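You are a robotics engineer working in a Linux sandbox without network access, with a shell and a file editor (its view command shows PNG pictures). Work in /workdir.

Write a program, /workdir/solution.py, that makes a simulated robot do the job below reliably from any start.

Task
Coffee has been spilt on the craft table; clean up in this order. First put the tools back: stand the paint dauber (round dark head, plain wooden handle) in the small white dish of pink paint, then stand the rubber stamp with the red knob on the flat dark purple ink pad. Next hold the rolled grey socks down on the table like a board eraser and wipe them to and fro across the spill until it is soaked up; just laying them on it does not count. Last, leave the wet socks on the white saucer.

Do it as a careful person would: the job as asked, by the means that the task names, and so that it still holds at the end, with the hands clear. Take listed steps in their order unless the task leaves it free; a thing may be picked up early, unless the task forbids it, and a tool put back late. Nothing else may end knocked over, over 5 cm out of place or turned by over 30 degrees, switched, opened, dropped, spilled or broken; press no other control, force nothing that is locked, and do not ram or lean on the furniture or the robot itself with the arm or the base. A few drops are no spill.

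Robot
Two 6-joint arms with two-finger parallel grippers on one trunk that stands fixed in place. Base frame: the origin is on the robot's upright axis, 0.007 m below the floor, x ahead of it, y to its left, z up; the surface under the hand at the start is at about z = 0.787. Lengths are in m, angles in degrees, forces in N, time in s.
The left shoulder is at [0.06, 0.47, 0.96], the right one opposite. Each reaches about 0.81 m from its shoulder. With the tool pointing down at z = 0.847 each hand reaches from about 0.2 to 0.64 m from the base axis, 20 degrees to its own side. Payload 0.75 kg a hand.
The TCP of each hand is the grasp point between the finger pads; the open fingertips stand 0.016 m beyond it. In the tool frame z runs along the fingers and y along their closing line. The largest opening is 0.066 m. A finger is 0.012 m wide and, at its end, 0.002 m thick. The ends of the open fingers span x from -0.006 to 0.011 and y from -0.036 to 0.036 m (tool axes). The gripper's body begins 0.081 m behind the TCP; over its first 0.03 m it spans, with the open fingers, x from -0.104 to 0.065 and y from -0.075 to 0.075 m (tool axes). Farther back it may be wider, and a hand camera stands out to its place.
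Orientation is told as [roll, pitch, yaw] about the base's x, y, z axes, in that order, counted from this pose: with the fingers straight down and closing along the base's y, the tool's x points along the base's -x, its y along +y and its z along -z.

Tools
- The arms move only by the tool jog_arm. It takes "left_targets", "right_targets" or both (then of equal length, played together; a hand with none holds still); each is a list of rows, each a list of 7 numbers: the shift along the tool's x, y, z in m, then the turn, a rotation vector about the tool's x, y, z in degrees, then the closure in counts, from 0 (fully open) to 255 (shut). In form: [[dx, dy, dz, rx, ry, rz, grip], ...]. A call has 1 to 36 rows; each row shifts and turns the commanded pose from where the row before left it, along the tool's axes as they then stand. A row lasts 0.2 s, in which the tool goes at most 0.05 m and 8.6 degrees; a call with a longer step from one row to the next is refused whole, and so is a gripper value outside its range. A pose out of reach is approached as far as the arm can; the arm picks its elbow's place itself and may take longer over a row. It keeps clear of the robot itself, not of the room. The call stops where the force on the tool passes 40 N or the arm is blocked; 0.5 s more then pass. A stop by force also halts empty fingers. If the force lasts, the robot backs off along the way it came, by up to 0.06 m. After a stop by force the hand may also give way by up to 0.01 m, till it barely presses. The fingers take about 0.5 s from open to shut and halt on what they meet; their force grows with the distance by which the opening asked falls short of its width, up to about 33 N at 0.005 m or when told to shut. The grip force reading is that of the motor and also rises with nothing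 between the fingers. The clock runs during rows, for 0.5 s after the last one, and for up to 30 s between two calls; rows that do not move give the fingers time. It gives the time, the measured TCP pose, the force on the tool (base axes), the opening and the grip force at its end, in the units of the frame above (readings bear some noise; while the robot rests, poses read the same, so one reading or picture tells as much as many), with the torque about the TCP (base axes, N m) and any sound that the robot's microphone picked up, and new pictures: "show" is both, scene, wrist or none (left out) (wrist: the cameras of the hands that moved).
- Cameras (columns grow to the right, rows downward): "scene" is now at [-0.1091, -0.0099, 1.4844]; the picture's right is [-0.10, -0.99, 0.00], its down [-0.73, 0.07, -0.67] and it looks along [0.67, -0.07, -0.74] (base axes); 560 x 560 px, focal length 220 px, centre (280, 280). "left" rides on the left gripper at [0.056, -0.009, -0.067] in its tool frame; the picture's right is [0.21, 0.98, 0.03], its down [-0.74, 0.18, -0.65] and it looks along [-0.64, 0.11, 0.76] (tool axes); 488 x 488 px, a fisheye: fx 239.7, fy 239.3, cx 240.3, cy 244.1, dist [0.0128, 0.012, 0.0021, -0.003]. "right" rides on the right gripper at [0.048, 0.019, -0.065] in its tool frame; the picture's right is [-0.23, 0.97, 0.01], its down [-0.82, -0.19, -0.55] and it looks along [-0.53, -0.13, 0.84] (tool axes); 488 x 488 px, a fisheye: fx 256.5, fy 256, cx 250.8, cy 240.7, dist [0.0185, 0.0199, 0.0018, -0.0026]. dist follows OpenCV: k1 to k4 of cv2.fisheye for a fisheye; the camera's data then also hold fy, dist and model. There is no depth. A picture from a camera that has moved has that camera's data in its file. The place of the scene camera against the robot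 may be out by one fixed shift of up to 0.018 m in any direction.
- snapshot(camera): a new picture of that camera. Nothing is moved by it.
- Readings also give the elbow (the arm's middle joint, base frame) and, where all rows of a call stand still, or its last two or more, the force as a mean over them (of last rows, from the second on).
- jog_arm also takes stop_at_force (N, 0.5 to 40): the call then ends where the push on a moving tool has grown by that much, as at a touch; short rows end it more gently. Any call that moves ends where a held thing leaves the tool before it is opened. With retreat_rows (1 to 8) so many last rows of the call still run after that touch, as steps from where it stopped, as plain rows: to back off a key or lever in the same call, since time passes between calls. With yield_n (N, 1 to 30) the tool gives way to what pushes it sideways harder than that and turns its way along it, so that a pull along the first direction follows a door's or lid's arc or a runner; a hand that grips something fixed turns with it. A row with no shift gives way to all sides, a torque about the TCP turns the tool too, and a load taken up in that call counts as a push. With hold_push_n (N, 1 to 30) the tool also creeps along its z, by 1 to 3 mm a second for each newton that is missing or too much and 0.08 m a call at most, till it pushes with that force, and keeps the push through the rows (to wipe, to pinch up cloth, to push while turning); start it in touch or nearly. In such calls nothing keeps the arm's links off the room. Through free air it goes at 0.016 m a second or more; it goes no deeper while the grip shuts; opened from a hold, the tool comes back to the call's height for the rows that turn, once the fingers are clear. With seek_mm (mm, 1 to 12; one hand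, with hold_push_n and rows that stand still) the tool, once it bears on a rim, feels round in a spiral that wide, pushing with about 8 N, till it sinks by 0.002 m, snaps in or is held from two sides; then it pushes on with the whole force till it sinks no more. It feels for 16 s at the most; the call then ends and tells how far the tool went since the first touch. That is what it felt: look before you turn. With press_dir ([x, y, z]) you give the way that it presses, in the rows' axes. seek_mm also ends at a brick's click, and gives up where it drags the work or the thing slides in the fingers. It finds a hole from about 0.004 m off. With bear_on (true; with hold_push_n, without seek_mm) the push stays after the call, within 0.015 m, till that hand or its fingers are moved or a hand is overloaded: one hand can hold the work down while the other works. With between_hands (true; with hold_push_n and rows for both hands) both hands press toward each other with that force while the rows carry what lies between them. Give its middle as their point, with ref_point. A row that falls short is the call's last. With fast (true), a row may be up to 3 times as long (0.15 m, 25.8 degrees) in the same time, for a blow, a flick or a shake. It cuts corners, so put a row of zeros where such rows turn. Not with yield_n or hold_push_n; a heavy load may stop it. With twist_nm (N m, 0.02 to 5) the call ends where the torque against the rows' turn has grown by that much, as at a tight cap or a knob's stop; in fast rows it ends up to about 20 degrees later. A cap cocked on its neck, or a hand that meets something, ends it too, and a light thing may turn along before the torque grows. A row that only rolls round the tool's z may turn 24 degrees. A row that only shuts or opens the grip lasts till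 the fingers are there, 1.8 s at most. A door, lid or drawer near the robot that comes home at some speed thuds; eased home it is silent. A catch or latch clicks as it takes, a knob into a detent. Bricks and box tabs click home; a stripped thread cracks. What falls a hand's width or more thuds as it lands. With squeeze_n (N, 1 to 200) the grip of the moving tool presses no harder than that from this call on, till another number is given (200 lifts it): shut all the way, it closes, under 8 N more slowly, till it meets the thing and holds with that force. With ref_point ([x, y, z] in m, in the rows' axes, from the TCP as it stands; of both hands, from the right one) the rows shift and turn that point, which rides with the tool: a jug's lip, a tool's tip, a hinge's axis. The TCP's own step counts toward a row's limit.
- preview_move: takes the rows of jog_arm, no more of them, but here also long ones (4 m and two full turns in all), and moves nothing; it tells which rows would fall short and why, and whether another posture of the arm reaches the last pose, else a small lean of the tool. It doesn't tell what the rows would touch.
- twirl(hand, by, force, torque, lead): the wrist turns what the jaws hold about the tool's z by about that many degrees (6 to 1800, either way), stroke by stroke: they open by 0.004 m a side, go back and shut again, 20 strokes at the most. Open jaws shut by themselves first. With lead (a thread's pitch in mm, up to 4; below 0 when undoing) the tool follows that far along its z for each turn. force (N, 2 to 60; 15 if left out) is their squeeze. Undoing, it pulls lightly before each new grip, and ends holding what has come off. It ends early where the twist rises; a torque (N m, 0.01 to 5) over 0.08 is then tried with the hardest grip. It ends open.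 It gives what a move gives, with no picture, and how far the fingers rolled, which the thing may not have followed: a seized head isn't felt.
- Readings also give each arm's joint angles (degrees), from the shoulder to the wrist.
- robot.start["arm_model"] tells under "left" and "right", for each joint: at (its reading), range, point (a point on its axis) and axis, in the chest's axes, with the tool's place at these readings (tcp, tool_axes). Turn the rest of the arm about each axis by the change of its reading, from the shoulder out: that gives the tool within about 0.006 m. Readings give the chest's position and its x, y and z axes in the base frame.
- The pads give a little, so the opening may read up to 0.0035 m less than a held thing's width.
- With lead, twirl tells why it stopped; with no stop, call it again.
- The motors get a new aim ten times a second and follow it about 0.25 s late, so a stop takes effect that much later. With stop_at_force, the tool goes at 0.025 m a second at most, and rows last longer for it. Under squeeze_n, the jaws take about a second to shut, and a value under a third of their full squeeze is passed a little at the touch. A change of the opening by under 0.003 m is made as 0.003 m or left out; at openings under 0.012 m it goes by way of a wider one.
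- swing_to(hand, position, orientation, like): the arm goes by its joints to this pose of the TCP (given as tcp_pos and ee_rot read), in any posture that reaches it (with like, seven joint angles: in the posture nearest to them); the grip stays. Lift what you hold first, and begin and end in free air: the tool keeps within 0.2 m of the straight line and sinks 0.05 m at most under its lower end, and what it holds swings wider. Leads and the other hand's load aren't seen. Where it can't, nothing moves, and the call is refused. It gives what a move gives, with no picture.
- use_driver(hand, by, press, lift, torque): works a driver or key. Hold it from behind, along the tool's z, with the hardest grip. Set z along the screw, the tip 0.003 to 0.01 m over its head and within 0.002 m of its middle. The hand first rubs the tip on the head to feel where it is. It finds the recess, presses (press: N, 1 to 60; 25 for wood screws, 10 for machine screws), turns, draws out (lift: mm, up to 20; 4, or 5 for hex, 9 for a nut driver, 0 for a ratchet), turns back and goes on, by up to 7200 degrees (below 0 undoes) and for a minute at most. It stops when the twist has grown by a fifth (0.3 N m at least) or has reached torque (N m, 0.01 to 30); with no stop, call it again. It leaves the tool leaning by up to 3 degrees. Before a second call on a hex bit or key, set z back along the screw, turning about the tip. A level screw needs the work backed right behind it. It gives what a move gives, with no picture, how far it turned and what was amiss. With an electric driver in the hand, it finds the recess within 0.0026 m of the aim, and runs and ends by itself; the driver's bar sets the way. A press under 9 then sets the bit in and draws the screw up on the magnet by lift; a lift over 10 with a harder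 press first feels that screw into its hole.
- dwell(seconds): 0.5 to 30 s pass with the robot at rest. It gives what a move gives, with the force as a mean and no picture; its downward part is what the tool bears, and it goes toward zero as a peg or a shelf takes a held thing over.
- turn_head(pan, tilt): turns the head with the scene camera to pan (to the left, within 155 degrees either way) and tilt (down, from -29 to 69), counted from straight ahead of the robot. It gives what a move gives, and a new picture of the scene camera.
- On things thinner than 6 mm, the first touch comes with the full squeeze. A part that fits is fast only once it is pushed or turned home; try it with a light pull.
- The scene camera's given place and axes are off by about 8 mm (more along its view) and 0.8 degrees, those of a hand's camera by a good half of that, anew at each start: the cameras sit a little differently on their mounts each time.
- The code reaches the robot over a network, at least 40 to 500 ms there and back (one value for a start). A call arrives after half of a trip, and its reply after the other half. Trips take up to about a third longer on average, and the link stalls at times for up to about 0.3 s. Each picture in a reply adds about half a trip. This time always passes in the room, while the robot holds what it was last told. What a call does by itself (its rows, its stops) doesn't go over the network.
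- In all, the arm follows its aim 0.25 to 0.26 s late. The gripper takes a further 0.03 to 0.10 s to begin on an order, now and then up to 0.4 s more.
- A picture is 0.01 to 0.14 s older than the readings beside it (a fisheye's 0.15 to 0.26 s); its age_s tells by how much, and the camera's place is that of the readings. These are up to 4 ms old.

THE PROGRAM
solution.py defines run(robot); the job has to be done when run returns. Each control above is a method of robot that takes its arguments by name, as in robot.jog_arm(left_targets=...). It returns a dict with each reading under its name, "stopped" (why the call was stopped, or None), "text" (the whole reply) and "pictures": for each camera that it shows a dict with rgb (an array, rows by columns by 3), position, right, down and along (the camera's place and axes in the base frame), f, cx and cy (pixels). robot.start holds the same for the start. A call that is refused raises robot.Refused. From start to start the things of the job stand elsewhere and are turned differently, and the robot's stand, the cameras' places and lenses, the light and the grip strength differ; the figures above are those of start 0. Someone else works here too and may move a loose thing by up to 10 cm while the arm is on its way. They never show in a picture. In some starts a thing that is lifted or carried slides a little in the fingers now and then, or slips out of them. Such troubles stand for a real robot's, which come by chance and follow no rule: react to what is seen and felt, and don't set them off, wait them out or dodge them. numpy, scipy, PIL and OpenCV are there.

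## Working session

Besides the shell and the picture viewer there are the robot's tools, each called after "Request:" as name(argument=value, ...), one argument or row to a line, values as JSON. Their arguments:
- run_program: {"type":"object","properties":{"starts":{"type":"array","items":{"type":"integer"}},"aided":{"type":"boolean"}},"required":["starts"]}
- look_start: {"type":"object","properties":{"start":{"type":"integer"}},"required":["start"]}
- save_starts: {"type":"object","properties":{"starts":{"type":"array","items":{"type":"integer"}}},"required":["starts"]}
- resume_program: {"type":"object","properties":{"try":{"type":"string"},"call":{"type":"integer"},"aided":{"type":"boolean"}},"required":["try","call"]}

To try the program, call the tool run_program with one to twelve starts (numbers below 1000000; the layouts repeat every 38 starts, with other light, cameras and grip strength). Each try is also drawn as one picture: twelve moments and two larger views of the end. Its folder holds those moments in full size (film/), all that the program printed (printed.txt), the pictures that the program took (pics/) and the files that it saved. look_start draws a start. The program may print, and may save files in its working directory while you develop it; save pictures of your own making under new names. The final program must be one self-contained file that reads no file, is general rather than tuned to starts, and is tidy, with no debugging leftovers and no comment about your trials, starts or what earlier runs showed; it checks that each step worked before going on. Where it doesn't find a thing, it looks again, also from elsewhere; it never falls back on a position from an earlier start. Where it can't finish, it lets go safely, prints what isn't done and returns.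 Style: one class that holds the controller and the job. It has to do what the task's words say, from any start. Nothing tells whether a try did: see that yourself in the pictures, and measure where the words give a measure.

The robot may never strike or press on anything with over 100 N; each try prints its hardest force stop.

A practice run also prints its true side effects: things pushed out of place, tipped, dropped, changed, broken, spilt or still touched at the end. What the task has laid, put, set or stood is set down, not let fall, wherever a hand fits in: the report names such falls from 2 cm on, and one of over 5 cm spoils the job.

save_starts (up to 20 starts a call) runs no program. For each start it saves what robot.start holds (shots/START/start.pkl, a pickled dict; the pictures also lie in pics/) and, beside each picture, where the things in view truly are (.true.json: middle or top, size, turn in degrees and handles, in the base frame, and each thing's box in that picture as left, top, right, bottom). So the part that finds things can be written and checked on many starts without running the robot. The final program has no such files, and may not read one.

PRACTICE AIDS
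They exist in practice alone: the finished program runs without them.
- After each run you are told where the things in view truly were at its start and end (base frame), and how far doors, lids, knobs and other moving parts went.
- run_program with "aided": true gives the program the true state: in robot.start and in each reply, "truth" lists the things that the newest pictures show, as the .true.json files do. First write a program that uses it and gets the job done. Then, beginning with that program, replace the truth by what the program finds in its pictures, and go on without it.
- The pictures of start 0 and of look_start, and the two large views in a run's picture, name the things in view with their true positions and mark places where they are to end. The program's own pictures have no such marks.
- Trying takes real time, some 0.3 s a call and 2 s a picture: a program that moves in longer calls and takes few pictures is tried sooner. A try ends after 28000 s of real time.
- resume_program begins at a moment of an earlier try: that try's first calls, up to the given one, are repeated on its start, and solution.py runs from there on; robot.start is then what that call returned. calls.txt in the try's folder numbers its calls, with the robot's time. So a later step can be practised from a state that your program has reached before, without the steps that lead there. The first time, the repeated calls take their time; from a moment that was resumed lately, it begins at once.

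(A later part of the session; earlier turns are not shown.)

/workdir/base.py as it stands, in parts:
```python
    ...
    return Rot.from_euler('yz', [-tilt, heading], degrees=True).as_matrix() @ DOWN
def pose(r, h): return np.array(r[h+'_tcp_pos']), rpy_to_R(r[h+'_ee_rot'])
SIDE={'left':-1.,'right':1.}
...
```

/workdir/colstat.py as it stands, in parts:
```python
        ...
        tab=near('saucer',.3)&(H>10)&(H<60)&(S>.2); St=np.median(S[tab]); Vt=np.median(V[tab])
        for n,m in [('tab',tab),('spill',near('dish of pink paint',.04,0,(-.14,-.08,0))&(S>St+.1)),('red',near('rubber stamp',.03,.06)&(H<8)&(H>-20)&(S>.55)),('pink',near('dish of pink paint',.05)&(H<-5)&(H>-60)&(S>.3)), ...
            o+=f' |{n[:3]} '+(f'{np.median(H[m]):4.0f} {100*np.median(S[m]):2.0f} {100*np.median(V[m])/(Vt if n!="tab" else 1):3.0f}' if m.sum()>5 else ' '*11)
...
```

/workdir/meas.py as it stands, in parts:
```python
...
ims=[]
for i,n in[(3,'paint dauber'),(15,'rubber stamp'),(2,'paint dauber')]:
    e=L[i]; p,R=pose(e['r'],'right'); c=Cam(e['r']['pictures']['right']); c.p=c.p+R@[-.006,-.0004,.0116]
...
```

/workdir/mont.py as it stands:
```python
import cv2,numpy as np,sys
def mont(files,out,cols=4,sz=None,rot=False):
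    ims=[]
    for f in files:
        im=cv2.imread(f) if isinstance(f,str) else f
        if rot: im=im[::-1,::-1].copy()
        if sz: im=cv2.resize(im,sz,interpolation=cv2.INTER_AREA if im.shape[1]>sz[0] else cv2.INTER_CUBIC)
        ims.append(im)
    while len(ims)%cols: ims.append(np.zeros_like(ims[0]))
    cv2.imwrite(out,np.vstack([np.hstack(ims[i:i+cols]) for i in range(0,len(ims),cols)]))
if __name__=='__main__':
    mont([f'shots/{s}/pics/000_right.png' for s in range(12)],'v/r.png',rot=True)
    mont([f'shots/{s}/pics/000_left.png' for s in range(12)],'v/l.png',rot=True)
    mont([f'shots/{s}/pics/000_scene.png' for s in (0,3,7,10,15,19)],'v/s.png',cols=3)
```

View /workdir/v/a.png

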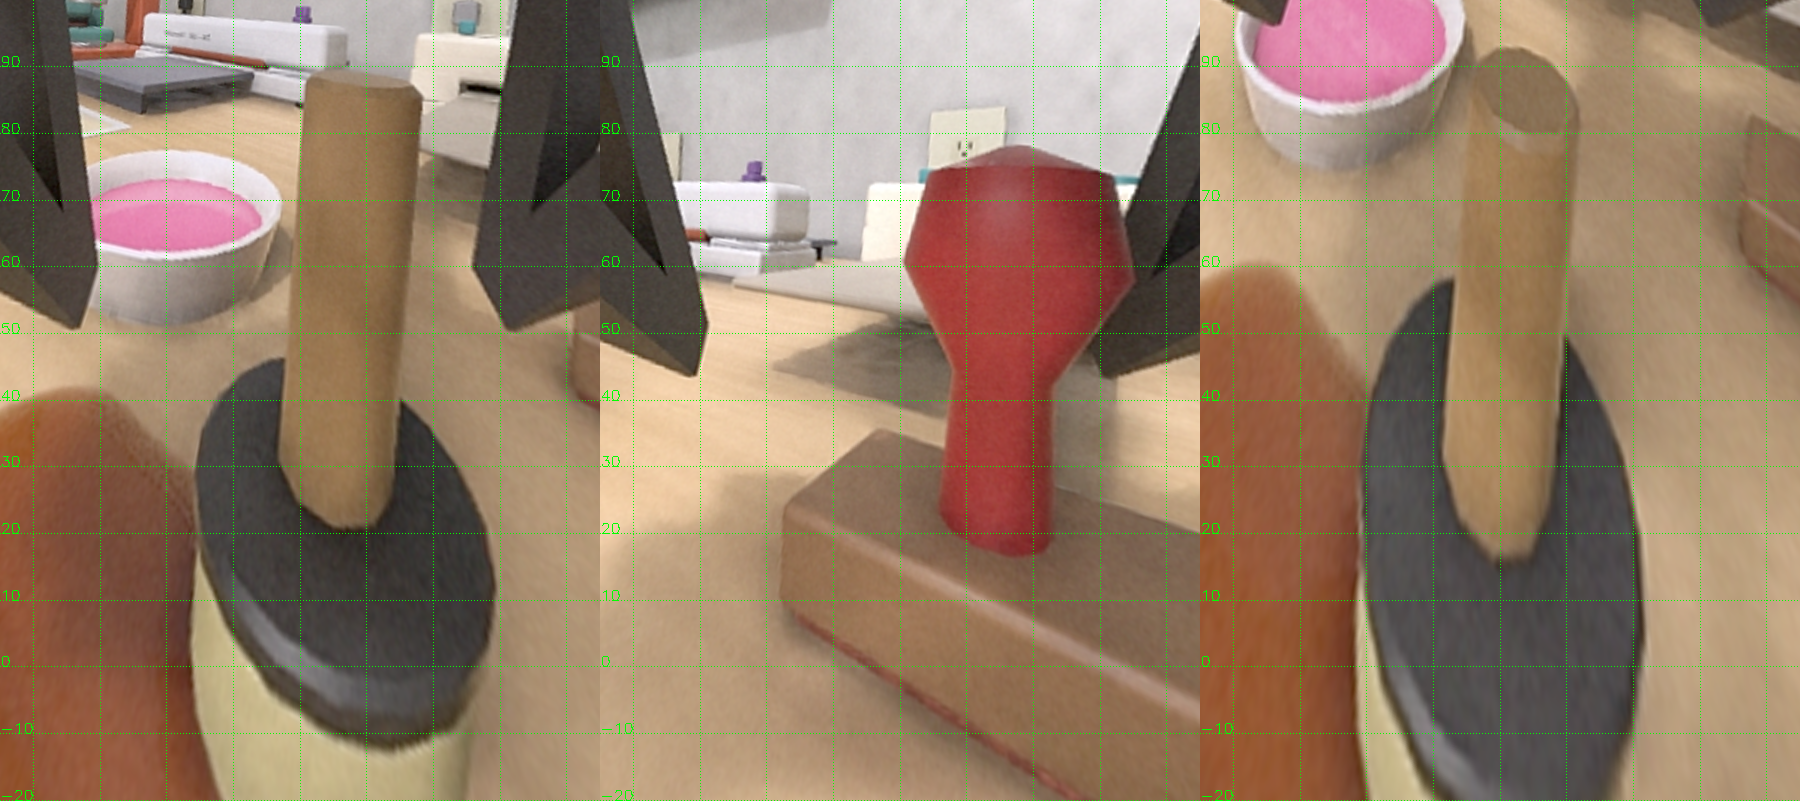

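```bash
cd /workdir; mkdir -p src; cat > src/a_shapes.py <<'E'
"""Clean the craft table: put the dauber and the stamp back, wipe up the coffee, leave the socks on the saucer.

The scene camera maps the table. Every grasp and every set-down is then steered by the hand's own camera,
which fits the outline of a simple solid model to the thing's colour. What no single arm can carry all the
way is set down on a free spot and taken up again by the other arm.
"""
from types import SimpleNamespace

import cv2
import numpy as np
from scipy import ndimage
from scipy.optimize import least_squares
from scipy.spatial.transform import Rotation

UP = np.array([0.0, 0.0, 1.0])
ROUGH_TABLE_Z = 0.78
ZONE_LOW, ZONE_HIGH = np.array([0.18, -0.85]), np.array([0.76, 0.6])
CELL = 0.004
CELLS = np.stack(np.meshgrid(*(np.arange(a, b, CELL) for a, b in zip(ZONE_LOW, ZONE_HIGH)), indexing="ij"), -1)


# ---------------------------------------------------------------- small geometry

def turn(order, angles):
    """Rotation matrices from Euler angles in degrees, for any leading shape."""
    angles = np.asarray(angles, float)
    lead = angles.shape if len(order) == 1 else angles.shape[:-1]
    return Rotation.from_euler(order, angles.reshape(-1, len(order)), degrees=True).as_matrix().reshape(*lead, 3, 3)


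def spin(vector):
    return Rotation.from_rotvec(vector).as_matrix()


def spin_of(matrix):
    return Rotation.from_matrix(matrix).as_rotvec()


def length(vectors):
    return np.linalg.norm(vectors, axis=-1)


def unit(vectors):
    return vectors / np.maximum(length(vectors), 1e-9)[..., None]


def bearing(vectors):
    return np.degrees(np.arctan2(vectors[..., 1], vectors[..., 0]))


def wrap(angle, period=360):
    return (angle + period / 2) % period - period / 2


def at_height(xy, z):
    xy = np.asarray(xy, float)[..., :2]
    return np.concatenate([xy, np.broadcast_to(z, xy.shape[:-1])[..., None]], -1)


def ramp(value, zero, one):
    return np.clip((value - zero) / (one - zero), 0, 1)


def lookup(grid, points):
    """Values of a table map at the given points."""
    index = (points[..., :2] - ZONE_LOW) / CELL
    return ndimage.map_coordinates(grid, np.moveaxis(index, -1, 0), order=1, mode="nearest")


# ---------------------------------------------------------------- the things, as convex parts standing on z = 0

def lathe(*profile, sides=20):
    """Corners of a solid of revolution from (radius, height) pairs in mm."""
    angles = np.arange(sides) * 2 * np.pi / sides
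    return np.array([(r * np.cos(a), r * np.sin(a), z) for r, z in profile for a in angles]) / 1000


def block(half_x, half_y, bottom, top):
    return np.array([(x, y, z) for x in (-half_x, half_x) for y in (-half_y, half_y) for z in (bottom, top)]) / 1000


def pillow(half_x, half_y, half_z, power=2.8):
    ball = lathe(*((np.cos(a), np.sin(a)) for a in np.linspace(-1.35, 1.35, 8)), sides=16)
    ball /= (np.abs(ball) ** power).sum(1, keepdims=True) ** (1 / power)
    return (ball * (half_x, half_y, half_z) + (0, 0, half_z)) / 1000


def shape(colour, coloured, others=(), masking=(), window=None, is_round=True, size_spread=0.02, **facts):
    """`coloured` parts show the colour, `masking` parts hide some of it, and it is seen through the `window`."""
    corners = np.vstack(coloured)
    centre = (corners.min(0) + corners.max(0)) / 2
    return SimpleNamespace(colour=colour, coloured=coloured, masking=masking, window=window, is_round=is_round,
                           body=[*coloured, *masking, *others], centre=centre, size_spread=size_spread,
                           extent=length(corners - centre).max(), **facts)


SHAPES = {
    "dauber": shape("black", [lathe((20, 21), (20, 25.5), (18, 28))],
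                    masking=[lathe((8, 28), (8, 85)), lathe((18, 0), (18.5, 21))]),
    "stamp": shape("red", [lathe((6, 42), (13.5, 56), (11, 68.5), (1, 72)), lathe((7.2, 23), (6, 43))],
                   others=[lathe((31, 0), (31, 23))]),
    "socks": shape("grey", [pillow(40, 27.5, 25)], is_round=False, size_spread=0.04),
    "dish": shape("pink", [lathe((33, 12), (28, 14))], others=[lathe((34, 0), (42, 25))], window=lathe((39, 25))),
    "pad": shape("purple", [block(45, 30, 14, 15)], others=[block(50, 35, 0, 14)], is_round=False),
    "saucer": shape("white", [lathe((73, 17), (73, 20), (40, 3), sides=32)], size_spread=0.06),
}

E
cat > src/b_vision.py <<'E'

# ---------------------------------------------------------------- cameras

FISHEYE_RIM = 1.09
OPEN_HALF = 0.033
# Corners of the +y finger, y counted from its pad: the two of its tip and the far ends of the edges that leave them.
FINGER = np.array([[-2.5, 0, 16], [7.4, 1.4, 16], [-19.9, 4.2, -40], [16.8, 16.4, -25]]) / 1000
FINGER_ROOT = np.array([[-6, 0, -5], [13, 0, -10], [-26, 5, -60], [22, 3, -60], [25, 30, -60], [0, 34, -60]]) / 1000


def white_balance(rgb):
    """Channel gains that make the large pale surfaces of a picture neutral."""
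    pixels = cv2.blur(rgb, (5, 5))[::3, ::3].reshape(-1, 3).astype(float)
    tints = np.log(pixels[(pixels.min(1) > 70) & (pixels.max(1) < 245)])
    tints -= tints.mean(1, keepdims=True)
    cast = np.zeros(3)
    for width in (0.2, 0.12, 0.08):
        pale = tints[np.abs(tints - cast).max(1) < width]
        if len(pale) > 50:
            cast = np.median(pale, 0)
    return np.exp(-cast)


def camera_of(picture):
    axes = np.array([picture["right"], picture["down"], picture["along"]], float).T
    return SimpleNamespace(rgb=np.ascontiguousarray(picture["rgb"], np.uint8), eye=np.array(picture["position"], float),
                           axes=spin(spin_of(axes)), centre=np.array([picture["cx"], picture["cy"]]),
                           focal=np.array([picture["f"], picture.get("fy", picture["f"])]),
                           lens=np.array(picture["dist"]) if picture.get("model") == "fisheye" else None)


def lens_stretch(view, angle):
    return np.polyval([*view.lens[::-1], 1], np.minimum(angle, 1.3) ** 2)


def project(view, points):
    local = (points - view.eye) @ view.axes
    if view.lens is None:
        flat = local[..., :2] / np.maximum(local[..., 2:], 0.01)
    else:
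        angle = np.arctan2(length(local[..., :2]), local[..., 2])
        flat = unit(local[..., :2]) * (angle * lens_stretch(view, angle))[..., None]
    return flat * view.focal + view.centre


def pixel_rays(view):
    flat = (np.moveaxis(np.indices(view.rgb.shape[:2])[::-1], 0, -1) - view.centre) / view.focal
    if view.lens is None:
        return unit(at_height(flat, 1.0)) @ view.axes.T
    angle = radius = length(flat)
    for _ in range(5):
        angle = radius / lens_stretch(view, angle)
    return at_height(unit(flat) * np.sin(angle)[..., None], np.cos(angle)) @ view.axes.T


def meet_level(view, rays, z):
    return view.eye + rays * ((z - view.eye[2]) / np.minimum(rays[..., 2:], -0.02))


def in_zone(points):
    return ((points[..., :2] > ZONE_LOW) & (points[..., :2] < ZONE_HIGH)).all(-1)


def sample(image, pixels):
    return ndimage.map_coordinates(image.astype(np.float32), [pixels[..., 1], pixels[..., 0]], order=1, mode="nearest")


def mount_error(picture, tcp, tool):
    """Where a hand camera truly sits against its stated place (tool axes), from the edges of its open fingers."""
    view = camera_of(picture)
    view.eye, view.axes = tool.T @ (view.eye - tcp), tool.T @ view.axes
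    brightness = cv2.GaussianBlur(view.rgb, (0, 0), 1).max(2) / 100
    edges = ((FINGER[0], FINGER[2], (0, -1, 0), 16), (FINGER[1], FINGER[3], (0.7, 0.7, 0), 16),
             (FINGER[0], FINGER[1] * (1, 0, 1), (0, -1, 0), 4))
    points = np.vstack([np.linspace(a, b, 2 * n + 1)[1::2] for a, b, _, n in edges]) + (0, OPEN_HALF, 0)
    outward = np.vstack([[normal] * n for _, _, normal, n in edges])
    points, outward = (np.vstack([v, v * (1, -1, 1)]) for v in (points, outward))
    best = np.zeros(3)
    for count, step, width in ((9, 0.002, 0.0016), (3, 0.001, 0.001), (3, 0.0004, 0.0006)):
        trials = best + step * (np.indices([2 * count + 1] * 3).reshape(3, -1).T - count)
        outside, inside = (sample(brightness, project(view, points + side * outward - trials[:, None]))
                           for side in (width, -width))
        contrast = np.tanh(outside - inside).mean(1)
        best = trials[contrast.argmax()]
    return best, contrast.max()


def make_view(picture, gain, eye_shift):
    """A picture with its rays and its colours; brightness is counted in units of the table's."""
    view = camera_of(picture)
    view.eye = view.eye + eye_shift
    view.rays = pixel_rays(view)
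    view.hidden = (view.rays @ view.axes[:, 2] < np.cos(FISHEYE_RIM)) & (view.lens is not None)
    rgb = cv2.GaussianBlur(view.rgb.astype(np.float32), (0, 0), 0.4 if view.lens is None else 0.9)
    hue, view.sat, value = cv2.split(cv2.cvtColor((rgb * gain / 255).astype(np.float32), cv2.COLOR_RGB2HSV))
    view.hue = wrap(hue)
    wood = (view.hue > 22) & (view.hue < 50) & (view.sat > 0.25) & (view.sat < 0.56) & (value > 0.2)
    wood &= in_zone(meet_level(view, view.rays, ROUGH_TABLE_Z))
    view.wood_sat, level = (np.median(view.sat[wood]), np.percentile(value[wood], 60)) if wood.sum() > 200 else (0.43, 0.7)
    view.value = value / level
    return view


def colour_mask(view, colour):
    """How much each pixel has the named colour, from 0 to 1."""
    hue, sat, value = view.hue, view.sat, view.value
    if colour == "black":
        return ramp(value * (1 + sat), 0.72, 0.52) * (1 if view.lens is None else ramp(value * (sat - 0.25), 0.06, 0.02))
    if colour == "red":
        return ramp(hue, 12, 8) * ramp(hue, -19, -14) * ramp(sat, 0.4, 0.52) * ramp(value, 0.08, 0.16)
    if colour == "pink":
        return ramp(hue, -2, -10) * ramp(hue, -65, -55) * ramp(sat, 0.22, 0.38) * ramp(value, 0.3, 0.45)
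    if colour == "purple":
        return ramp(hue, -70, -85) * ramp(hue, -122, -114) * ramp(sat, 0.35, 0.5) * ramp(value, 0.08, 0.16)
    if colour == "grey":
        return ramp(sat, 0.3, 0.18) * ramp(value, 0.1, 0.2) * ramp(value, 1.25, 1.1)
    if colour == "white":
        return ramp(sat, 0.28, 0.18) * ramp(value, 0.6, 0.8)
    brown = ramp(hue, 2, 7) * ramp(hue, 52, 46)
    if colour == "coffee":
        return brown * ramp(sat - view.wood_sat, 0.07, 0.15) * ramp(value, 0.2, 0.3)
    return brown * ramp(hue, 17, 23) * ramp(np.abs(sat - view.wood_sat), 0.16, 0.1) * ramp(value, 0.35, 0.45)


# ---------------------------------------------------------------- finding things

def outline(eye, part):
    """The outline of a convex part on a plane at unit distance from the eye, and that plane's axes."""
    ahead = unit(part.mean(0) - eye)
    frame = np.linalg.svd(ahead[None])[2][[1, 2, 0]]
    frame[2] = ahead
    flat = flatten(unit(part - eye), frame)
    return flat[cv2.convexHull(flat.astype(np.float32), returnPoints=False)[:, 0]], frame


def flatten(rays, frame):
    local = rays @ frame.T
    return local[:, :2] / np.maximum(local[:, 2:], 0.05)


def angle_outside(eye, part, rays):
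    """By how much each ray misses a convex part; negative where it hits."""
    corners, frame = outline(eye, part)
    normals = unit((np.roll(corners, -1, 0) - corners)[:, ::-1] * (1, -1))
    return (flatten(rays, frame) @ normals.T - (normals * corners).sum(1)).max(1)


def silhouette(view, parts, grow=0):
    """The pixels that convex parts (base frame) cover, widened by `grow` pixels."""
    image = np.zeros(view.hidden.shape, np.uint8)
    for part in parts:
        corners, frame = outline(view.eye, part)
        border = np.linspace(corners, np.roll(corners, -1, 0), 8, endpoint=False, axis=1).reshape(-1, 2)
        pixels = project(view, view.eye + at_height(border, 1.0) @ frame)
        cv2.fillPoly(image, [np.round(pixels).astype(np.int32)], 1)
    return cv2.dilate(image, cv2.getStructuringElement(cv2.MORPH_ELLIPSE, (2 * grow + 1,) * 2)) > 0


def thing_at(name, foot, axes, match=0.0):
    return SimpleNamespace(name=name, foot=np.array(foot, float), axes=np.array(axes, float), match=match, size=1.0)


def point_of(thing, local):
    return thing.foot + np.asarray(local) @ thing.axes.T


def body_of(thing):
    return [point_of(thing, part * thing.size) for part in SHAPES[thing.name].body]


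def colour_gap(form, eye, rays):
    """Angle from each ray to the visible coloured region of a shape, all in the shape's own frame."""
    gap = np.min([angle_outside(eye, part, rays) for part in form.coloured], 0)
    for part in form.masking:
        if (part[:, 2].mean() - form.centre[2]) * (eye[2] - form.centre[2]) > 0:
            gap = np.maximum(gap, -angle_outside(eye, part, rays))
    if form.window is not None:
        gap = np.maximum(gap, angle_outside(eye, form.window, rays))
    return gap


def fit(view, mask, guess, height_spread, lean_spread, stages=(0.2, 0.07, 0.02)):
    """Move a guessed thing until its outline matches the mask; `match` is their overlap, from 0 to 1."""
    form = SHAPES[guess.name]
    start = point_of(guess, form.centre)
    pixel = 1 / view.focal[0]
    spread = np.array([0.1, 0.1, height_spread, *np.radians([lean_spread] * 2), 1.0, form.size_spread, 0.5 * pixel])

    def unpack(x):
        x = x * spread
        return start + x[:3], spin([x[3], x[4], 0]) @ spin(x[5] * UP) @ guess.axes, np.exp(x[6]), x[7]

    def gaps(x, rays):
        centre, axes, size, swell = unpack(x)
        return colour_gap(form, (view.eye - centre) @ axes / size + form.centre, rays @ axes) - swell

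    def surroundings(x, count):
        towards = unpack(x)[0] - view.eye
        radius = np.arctan(form.extent / length(towards))
        around = view.rays @ unit(towards) > np.cos(1.5 * radius + 2 * pixel)
        rows, columns = np.nonzero(around)
        keep = np.random.default_rng(0).permutation(len(rows))[:count]
        index = rows[keep], columns[keep]
        return view.rays[index], mask[index], ~view.hidden[index], radius

    x = np.zeros(len(spread))
    for softness in stages:
        rays, seen, clear, radius = surroundings(x, int(150 / softness))
        soft = max(softness * radius, 0.6 * pixel)
        near = clear & (np.abs(gaps(x, rays)) < 3 * soft)
        if near.sum() < 12:
            return guess
        rays, seen, weight = rays[near], seen[near], 25 / np.sqrt(near.sum())
        x = least_squares(lambda x: np.r_[weight * (0.5 - 0.5 * np.tanh(gaps(x, rays) / soft) - seen), x], x,
                          x_scale="jac", ftol=2e-3, max_nfev=12).x
    centre, axes, size, _ = unpack(x)
    rays, seen, clear, radius = surroundings(x, 4000)
    gap = gaps(x, rays)
    inside, seen = gap < 0, (seen > 0.5) & (gap < 0.3 * radius + pixel)
    overlap = (inside & seen & clear).sum() / max(((inside | seen) & clear).sum(), 0.25 * inside.sum(), 1)
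    found = thing_at(guess.name, centre - axes @ form.centre * size, axes, overlap)
    found.size = size
    return found


def blobs(view, mask, form, level, near, within):
    """Places on the level `level` where the mask has a patch that could be this shape, the likeliest first."""
    count, labels, stats, centres = cv2.connectedComponentsWithStats(((mask > 0.5) & ~view.hidden).astype(np.uint8))
    places = []
    for area, (column, row) in zip(stats[1:, cv2.CC_STAT_AREA], np.round(centres[1:]).astype(int)):
        place = meet_level(view, view.rays[row, column], level + form.centre[2])
        share = area / (np.pi * (view.focal[0] * np.arctan(form.extent / length(place - view.eye))) ** 2)
        if area > 6 and 0.06 < share < 3 and in_zone(place) and (near is None or length(place[:2] - near[:2]) < within):
            places.append((abs(np.log(share / 0.6)), at_height(place, level)))
    return [place for _, place in sorted(places, key=lambda item: item[0])[:8]]


def find(view, name, level, near=None, within=0.14):
    """The best match for a thing that rests at height `level`, or None."""
    form = SHAPES[name]
    mask = colour_mask(view, form.colour)
    spreads = (0.0005, 0.5) if view.lens is None else (0.012, 4)
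    places = blobs(view, mask, form, level, near, within) + ([] if near is None else [at_height(near, level)])
    guesses = [thing_at(name, place, turn("z", yaw)) for place in places for yaw in ([0] if form.is_round else [0, 60, 120])]
    rough = [(fit(view, mask, guess, *spreads, stages=(0.2,)).match, guess) for guess in guesses]
    fine = [fit(view, mask, guess, *spreads) for _, guess in sorted(rough, key=lambda item: -item[0])[:2]]
    return max(fine, key=lambda thing: thing.match, default=None)

E
cat > dev.py <<'E'
import glob,pickle,json,time,sys
from mont import mont
for f in sorted(glob.glob('/workdir/src/[a-z]_*.py')): exec(compile(open(f).read(),f,'exec'))
np.set_printoptions(precision=3,suppress=True,linewidth=200)
TN={'dauber':'paint dauber','stamp':'rubber stamp','socks':'rolled socks','dish':'dish of pink paint','pad':'ink pad','saucer':'saucer'}
def rpose(r,h): return np.array(r[h+'_tcp_pos']),turn('xyz',r[h+'_ee_rot'])@np.diag([-1.,1,-1])
def shot(s):
    d=pickle.load(open(f'/workdir/shots/{s}/start.pkl','rb')); th={}
    for c in['scene','left','right']:
        for t in json.load(open(f'/workdir/shots/{s}/pics/000_{c}.true.json'))['things']:
            if not(t['name']=='rubber stamp' and t['centre'][1]<-.6): th[t['name']]=t
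    return d,{k:th[v] for k,v in TN.items()}
def draw(view,things,txt=''):
    im=view.rgb[...,::-1].copy()
    im[view.hidden]=im[view.hidden]*.7+(60,0,0)
    for t in things:
        if t is None: continue
        F=SHAPES[t.name]
        for parts,col in[([*F.masking]+([F.window] if F.window is not None else []),(255,255,0)),(F.coloured,(0,255,0))]:
            m=silhouette(view,[point_of(t,p*t.size) for p in parts]).astype(np.uint8)
            cv2.drawContours(im,cv2.findContours(m,cv2.RETR_LIST,cv2.CHAIN_APPROX_NONE)[0],-1,col,1)
    if view.lens is not None: im=im[::-1,::-1].copy()
    cv2.putText(im,txt,(3,16),0,.55,(255,255,255),2)
    return im
def lean(t): return np.degrees(np.arccos(np.clip(t.axes[2,2],-1,1)))
E
cat > t1.py <<'E'
from dev import *
for s in range(20):
    d,th=shot(s); t0=time.time()
    v=make_view(d['pictures']['scene'],white_balance(d['pictures']['scene']['rgb']),0)
    F={n:find(v,n,ROUGH_TABLE_Z) for n in SHAPES}
    E={n:(t.foot[:2]-th[n]['centre'][:2])*1000 for n,t in F.items() if t}
    m=np.median(list(E.values()),0)
    print(s,m.round(),' '.join(f"{n[:3]} {F[n].match:.2f} {e[0]-m[0]:.0f},{e[1]-m[1]:.0f}" for n,e in E.items()),'yaw',wrap(bearing(F['socks'].axes[:,0])-th['socks']['yaw']-90,180).round(),wrap(bearing(F['pad'].axes[:,0])-th['pad']['yaw'],180).round(),round(time.time()-t0,1))
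E
OMP_NUM_THREADS=1 python3 t1.py
```

```text
0 [55.  6.] dau 0.85 15,-2 sta 0.84 1,-5 soc 0.92 -1,-8 dis 0.94 7,2 pad 0.64 -2,12 sau 0.99 -10,11 yaw 1.0 -81.0 1.2
1 [ 6. 11.] dau 0.82 6,-2 sta 0.88 1,-5 soc 0.60 -181,-395 dis 0.97 5,2 pad 0.94 -1,4 sau 0.99 -2,9 yaw -85.0 -0.0 1.2
2 [10.  8.] dau 0.83 -0,-0 sta 0.95 -3,-1 soc 0.92 -4,-3 dis 0.94 1,0 pad 0.99 0,3 sau 0.99 1,4 yaw -2.0 -1.0 1.2
3 [-4.  4.] dau 0.92 1,-0 sta 0.85 -4,-0 soc 0.88 -1,3 dis 0.87 2,0 pad 0.97 -2,-0 sau 0.99 2,0 yaw -12.0 -0.0 1.2
4 [32. -5.] dau 0.96 0,-3 sta 0.94 4,-3 soc 0.90 -0,-11 dis 0.97 3,3 pad 0.96 -1,5 sau 0.98 -3,4 yaw 2.0 1.0 1.1
5 [-11.   7.] dau 0.97 0,7 sta 0.86 -2,4 soc 0.92 6,-0 dis 0.99 -0,0 pad 0.98 -1,-4 sau 0.99 5,-6 yaw -1.0 -1.0 1.2
6 [12.  5.] dau 0.91 1,-1 sta 0.90 -6,-1 soc 0.91 -7,-1 dis 0.97 2,1 pad 0.98 -1,3 sau 0.99 2,8 yaw -3.0 -1.0 1.1
7 [19. -7.] dau 0.71 8,-4 sta 0.94 1,-2 soc 0.91 -1,-11 dis 0.97 5,2 pad 0.99 -2,2 sau 0.99 -3,5 yaw -5.0 0.0 1.3
8 [18. -9.] dau 0.98 7,-2 sta 0.92 1,-5 soc 0.91 -5,-4 dis 0.97 3,2 pad 0.99 -1,3 sau 0.99 -3,4 yaw -3.0 0.0 1.1
9 [-0.  7.] dau 0.87 0,-0 sta 0.79 1,0 soc 0.88 4,-8 dis 0.96 -0,0 pad 0.98 -6,-1 sau 0.98 -3,1 yaw 3.0 -0.0 1.0
10 [23. -1.] dau 0.78 4,-1 sta 0.93 -0,-4 soc 0.90 -9,-10 dis 0.99 4,1 pad 0.95 -0,7 sau 0.98 0,8 yaw 6.0 0.0 1.3
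11 [24. -3.] dau 0.68 189,-307 sta 0.98 1,-3 soc 0.90 -4,-16 dis 0.98 4,3 pad 0.99 -1,7 sau 0.99 -5,5 yaw -2.0 1.0 0.8
12 [13. 20.] dau 0.92 1,-1 sta 0.89 1,-5 soc 0.88 93,880 dis 0.94 -1,-1 pad 0.97 -7,2 sau 1.00 -7,1 yaw 22.0 1.0 1.3
13 [16.  3.] dau 0.91 5,-4 sta 0.85 2,-2 soc 0.91 -2,-11 dis 0.99 3,2 pad 0.97 -2,5 sau 1.00 -4,2 yaw -0.0 1.0 1.2
14 [30.  6.] dau 0.93 -0,-5 sta 0.88 1,-2 soc 0.82 266,708 dis 0.98 0,-1 pad 0.99 -5,1 sau 1.00 -7,1 yaw -27.0 -0.0 1.2
15 [3. 5.] dau 0.88 3,-1 sta 0.86 5,-7 soc 0.87 -4,-3 dis 0.95 4,1 pad 0.98 -3,1 sau 0.99 -3,5 yaw -1.0 0.0 1.1
16 [13. 20.] dau 0.85 1,-2 sta 0.92 1,-5 soc 0.91 -0,-6 dis 0.98 0,2 pad 0.98 -4,3 sau 1.00 -5,3 yaw -7.0 1.0 1.2
17 [22. 17.] dau 0.98 7,-3 sta 0.39 -18,3 soc 0.92 -2,-8 dis 0.64 8,-13 pad 0.98 -0,3 sau 0.99 0,3 yaw 5.0 1.0 1.2
18 [ 7. 25.] dau 0.98 0,-5 sta 0.92 -3,-3 soc 0.92 266,930 dis 0.95 1,-1 pad 0.98 -0,2 sau 1.00 -1,1 yaw 25.0 -1.0 1.2
19 [-2.  8.] dau 0.90 0,-1 sta 0.89 -4,-4 soc 0.88 -7,-6 dis 1.00 4,1 pad 0.99 2,6 sau 0.99 -0,3 yaw 3.0 -1.0 1.1
```

```bash
cd /workdir; cat > t2.py <<'E'
from dev import *
ims=[]
for s in (12,14,18):
    d,th=shot(s)
    v=make_view(d['pictures']['scene'],white_balance(d['pictures']['scene']['rgb']),0)
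    t=find(v,'socks',ROUGH_TABLE_Z); t2=find(v,'socks',.78,np.array(th['socks']['centre'])); print(t2.match)
    u=project(v,np.array([.45,0,.78])).astype(int)
    for im in (draw(v,[t]),np.dstack([colour_mask(v,c)*255 for c in('grey','black','coffee')]).astype(np.uint8)):
        ims.append(cv2.resize(im[u[1]-80:u[1]+70,:500],None,fx=1.8,fy=1.8,interpolation=cv2.INTER_NEAREST))
mont(ims,'v/a.png',cols=2)
E
python3 t2.py
```

```text
0.8712121212121212
0.6
0.8291925465838509
```

View /workdir/v/a.png

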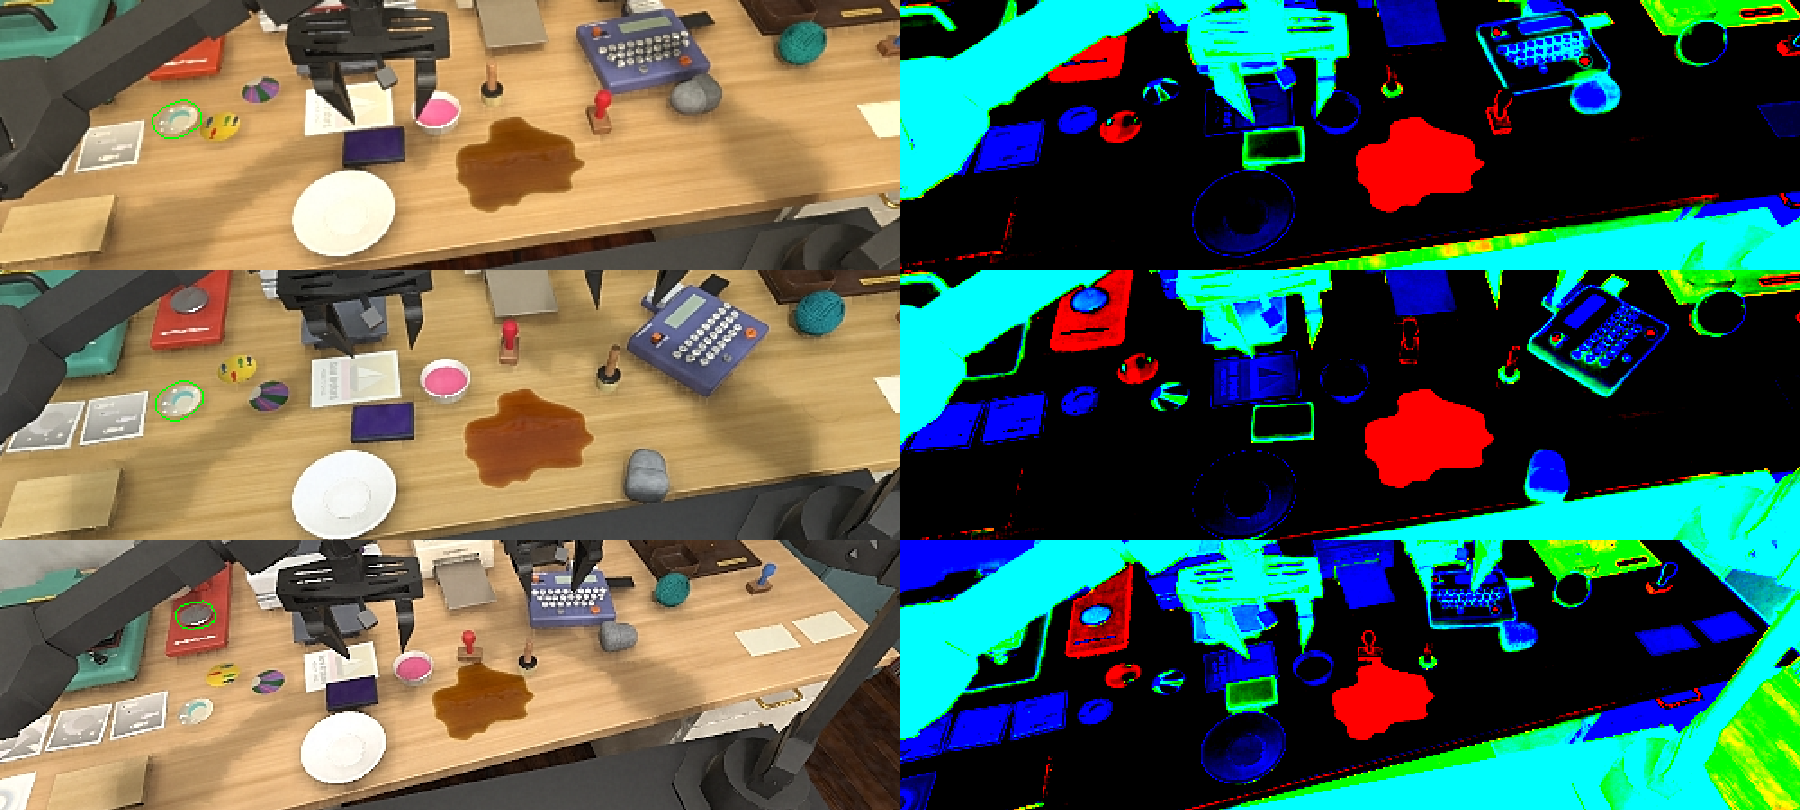

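```bash
cd /workdir && ls -la . src runs && cat src/a_shapes.py
```

```text
.:
total 96
drwxr-xr-x  8 agent agent 4096 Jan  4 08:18 .
drwxr-xr-x 22 root  root  4096 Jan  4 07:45 ..
-rw-r--r--  1 agent agent 2819 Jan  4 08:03 base.py
-rw-r--r--  1 agent agent 1912 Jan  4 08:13 colstat.py
-rw-r--r--  1 agent agent 1471 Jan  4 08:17 dev.py
-rw-r--r--  1 agent agent  512 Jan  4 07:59 dump.py
-rw-r--r--  1 agent agent 2218 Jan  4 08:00 exp1.py
-rw-r--r--  1 agent agent 2307 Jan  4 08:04 exp2.py
-rw-r--r--  1 agent agent 2366 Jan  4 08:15 fing.py
-rw-r--r--  1 agent agent 1287 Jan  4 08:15 meas.py
-rw-r--r--  1 agent agent  752 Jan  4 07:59 mont.py
-rw-r--r--  1 agent agent 3230 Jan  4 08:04 motion.py
drwxr-xr-x  2 agent agent 4096 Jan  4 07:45 pics
drwxr-xr-x  4 agent agent 4096 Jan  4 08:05 runs
drwxr-xr-x 22 agent agent 4096 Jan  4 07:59 shots
-rw-r--r--  1 agent agent 8356 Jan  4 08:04 solution.py
drwxr-xr-x  2 agent agent 4096 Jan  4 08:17 src
drwxr-xr-x  3 agent agent 4096 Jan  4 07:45 start0
-rw-r--r--  1 agent agent  595 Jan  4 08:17 t1.py
-rw-r--r--  1 agent agent  559 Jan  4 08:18 t2.py
drwxr-xr-x  2 agent agent 4096 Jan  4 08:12 v

runs:
total 16
drwxr-xr-x 4 agent agent 4096 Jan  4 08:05 .
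drwxr-xr-x 8 agent agent 4096 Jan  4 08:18 ..
drwxr-xr-x 4 agent agent 4096 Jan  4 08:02 002_start0
drwxr-xr-x 4 agent agent 4096 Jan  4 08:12 003_start2

src:
total 28
drwxr-xr-x 2 agent agent  4096 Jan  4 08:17 .
drwxr-xr-x 8 agent agent  4096 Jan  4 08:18 ..
-rw-r--r-- 1 agent agent  4308 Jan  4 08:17 a_shapes.py
-rw-r--r-- 1 agent agent 12129 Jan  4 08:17 b_vision.py
"""Clean the craft table: put the dauber and the stamp back, wipe up the coffee, leave the socks on the saucer.

The scene camera maps the table. Every grasp and every set-down is then steered by the hand's own camera,
which fits the outline of a simple solid model to the thing's colour. What no single arm can carry all the
way is set down on a free spot and taken up again by the other arm.
"""
from types import SimpleNamespace

import cv2
import numpy as np
from scipy import ndimage
from scipy.optimize import least_squares
from scipy.spatial.transform import Rotation

UP = np.array([0.0, 0.0, 1.0])
ROUGH_TABLE_Z = 0.78
ZONE_LOW, ZONE_HIGH = np.array([0.18, -0.85]), np.array([0.76, 0.6])
CELL = 0.004
CELLS = np.stack(np.meshgrid(*(np.arange(a, b, CELL) for a, b in zip(ZONE_LOW, ZONE_HIGH)), indexing="ij"), -1)


# ---------------------------------------------------------------- small geometry

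def turn(order, angles):
    """Rotation matrices from Euler angles in degrees, for any leading shape."""
    angles = np.asarray(angles, float)
    lead = angles.shape if len(order) == 1 else angles.shape[:-1]
    return Rotation.from_euler(order, angles.reshape(-1, len(order)), degrees=True).as_matrix().reshape(*lead, 3, 3)


def spin(vector):
    return Rotation.from_rotvec(vector).as_matrix()


def spin_of(matrix):
    return Rotation.from_matrix(matrix).as_rotvec()


def length(vectors):
    return np.linalg.norm(vectors, axis=-1)


def unit(vectors):
    return vectors / np.maximum(length(vectors), 1e-9)[..., None]


def bearing(vectors):
    return np.degrees(np.arctan2(vectors[..., 1], vectors[..., 0]))


def wrap(angle, period=360):
    return (angle + period / 2) % period - period / 2


def at_height(xy, z):
    xy = np.asarray(xy, float)[..., :2]
    return np.concatenate([xy, np.broadcast_to(z, xy.shape[:-1])[..., None]], -1)


def ramp(value, zero, one):
    return np.clip((value - zero) / (one - zero), 0, 1)


def lookup(grid, points):
    """Values of a table map at the given points."""
    index = (points[..., :2] - ZONE_LOW) / CELL
    return ndimage.map_coordinates(grid, np.moveaxis(index, -1, 0), order=1, mode="nearest")


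# ---------------------------------------------------------------- the things, as convex parts standing on z = 0

def lathe(*profile, sides=20):
    """Corners of a solid of revolution from (radius, height) pairs in mm."""
    angles = np.arange(sides) * 2 * np.pi / sides
    return np.array([(r * np.cos(a), r * np.sin(a), z) for r, z in profile for a in angles]) / 1000


def block(half_x, half_y, bottom, top):
    return np.array([(x, y, z) for x in (-half_x, half_x) for y in (-half_y, half_y) for z in (bottom, top)]) / 1000


def pillow(half_x, half_y, half_z, power=2.8):
    ball = lathe(*((np.cos(a), np.sin(a)) for a in np.linspace(-1.35, 1.35, 8)), sides=16)
    ball /= (np.abs(ball) ** power).sum(1, keepdims=True) ** (1 / power)
    return (ball * (half_x, half_y, half_z) + (0, 0, half_z)) / 1000


def shape(colour, coloured, others=(), masking=(), window=None, is_round=True, size_spread=0.02, **facts):
    """`coloured` parts show the colour, `masking` parts hide some of it, and it is seen through the `window`."""
    corners = np.vstack(coloured)
    centre = (corners.min(0) + corners.max(0)) / 2
    return SimpleNamespace(colour=colour, coloured=coloured, masking=masking, window=window, is_round=is_round,
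                           body=[*coloured, *masking, *others], centre=centre, size_spread=size_spread,
                           extent=length(corners - centre).max(), **facts)


SHAPES = {
    "dauber": shape("black", [lathe((20, 21), (20, 25.5), (18, 28))],
                    masking=[lathe((8, 28), (8, 85)), lathe((18, 0), (18.5, 21))]),
    "stamp": shape("red", [lathe((6, 42), (13.5, 56), (11, 68.5), (1, 72)), lathe((7.2, 23), (6, 43))],
                   others=[lathe((31, 0), (31, 23))]),
    "socks": shape("grey", [pillow(40, 27.5, 25)], is_round=False, size_spread=0.04),
    "dish": shape("pink", [lathe((33, 12), (28, 14))], others=[lathe((34, 0), (42, 25))], window=lathe((39, 25))),
    "pad": shape("purple", [block(45, 30, 14, 15)], others=[block(50, 35, 0, 14)], is_round=False),
    "saucer": shape("white", [lathe((73, 17), (73, 20), (40, 3), sides=32)], size_spread=0.06),
}
```

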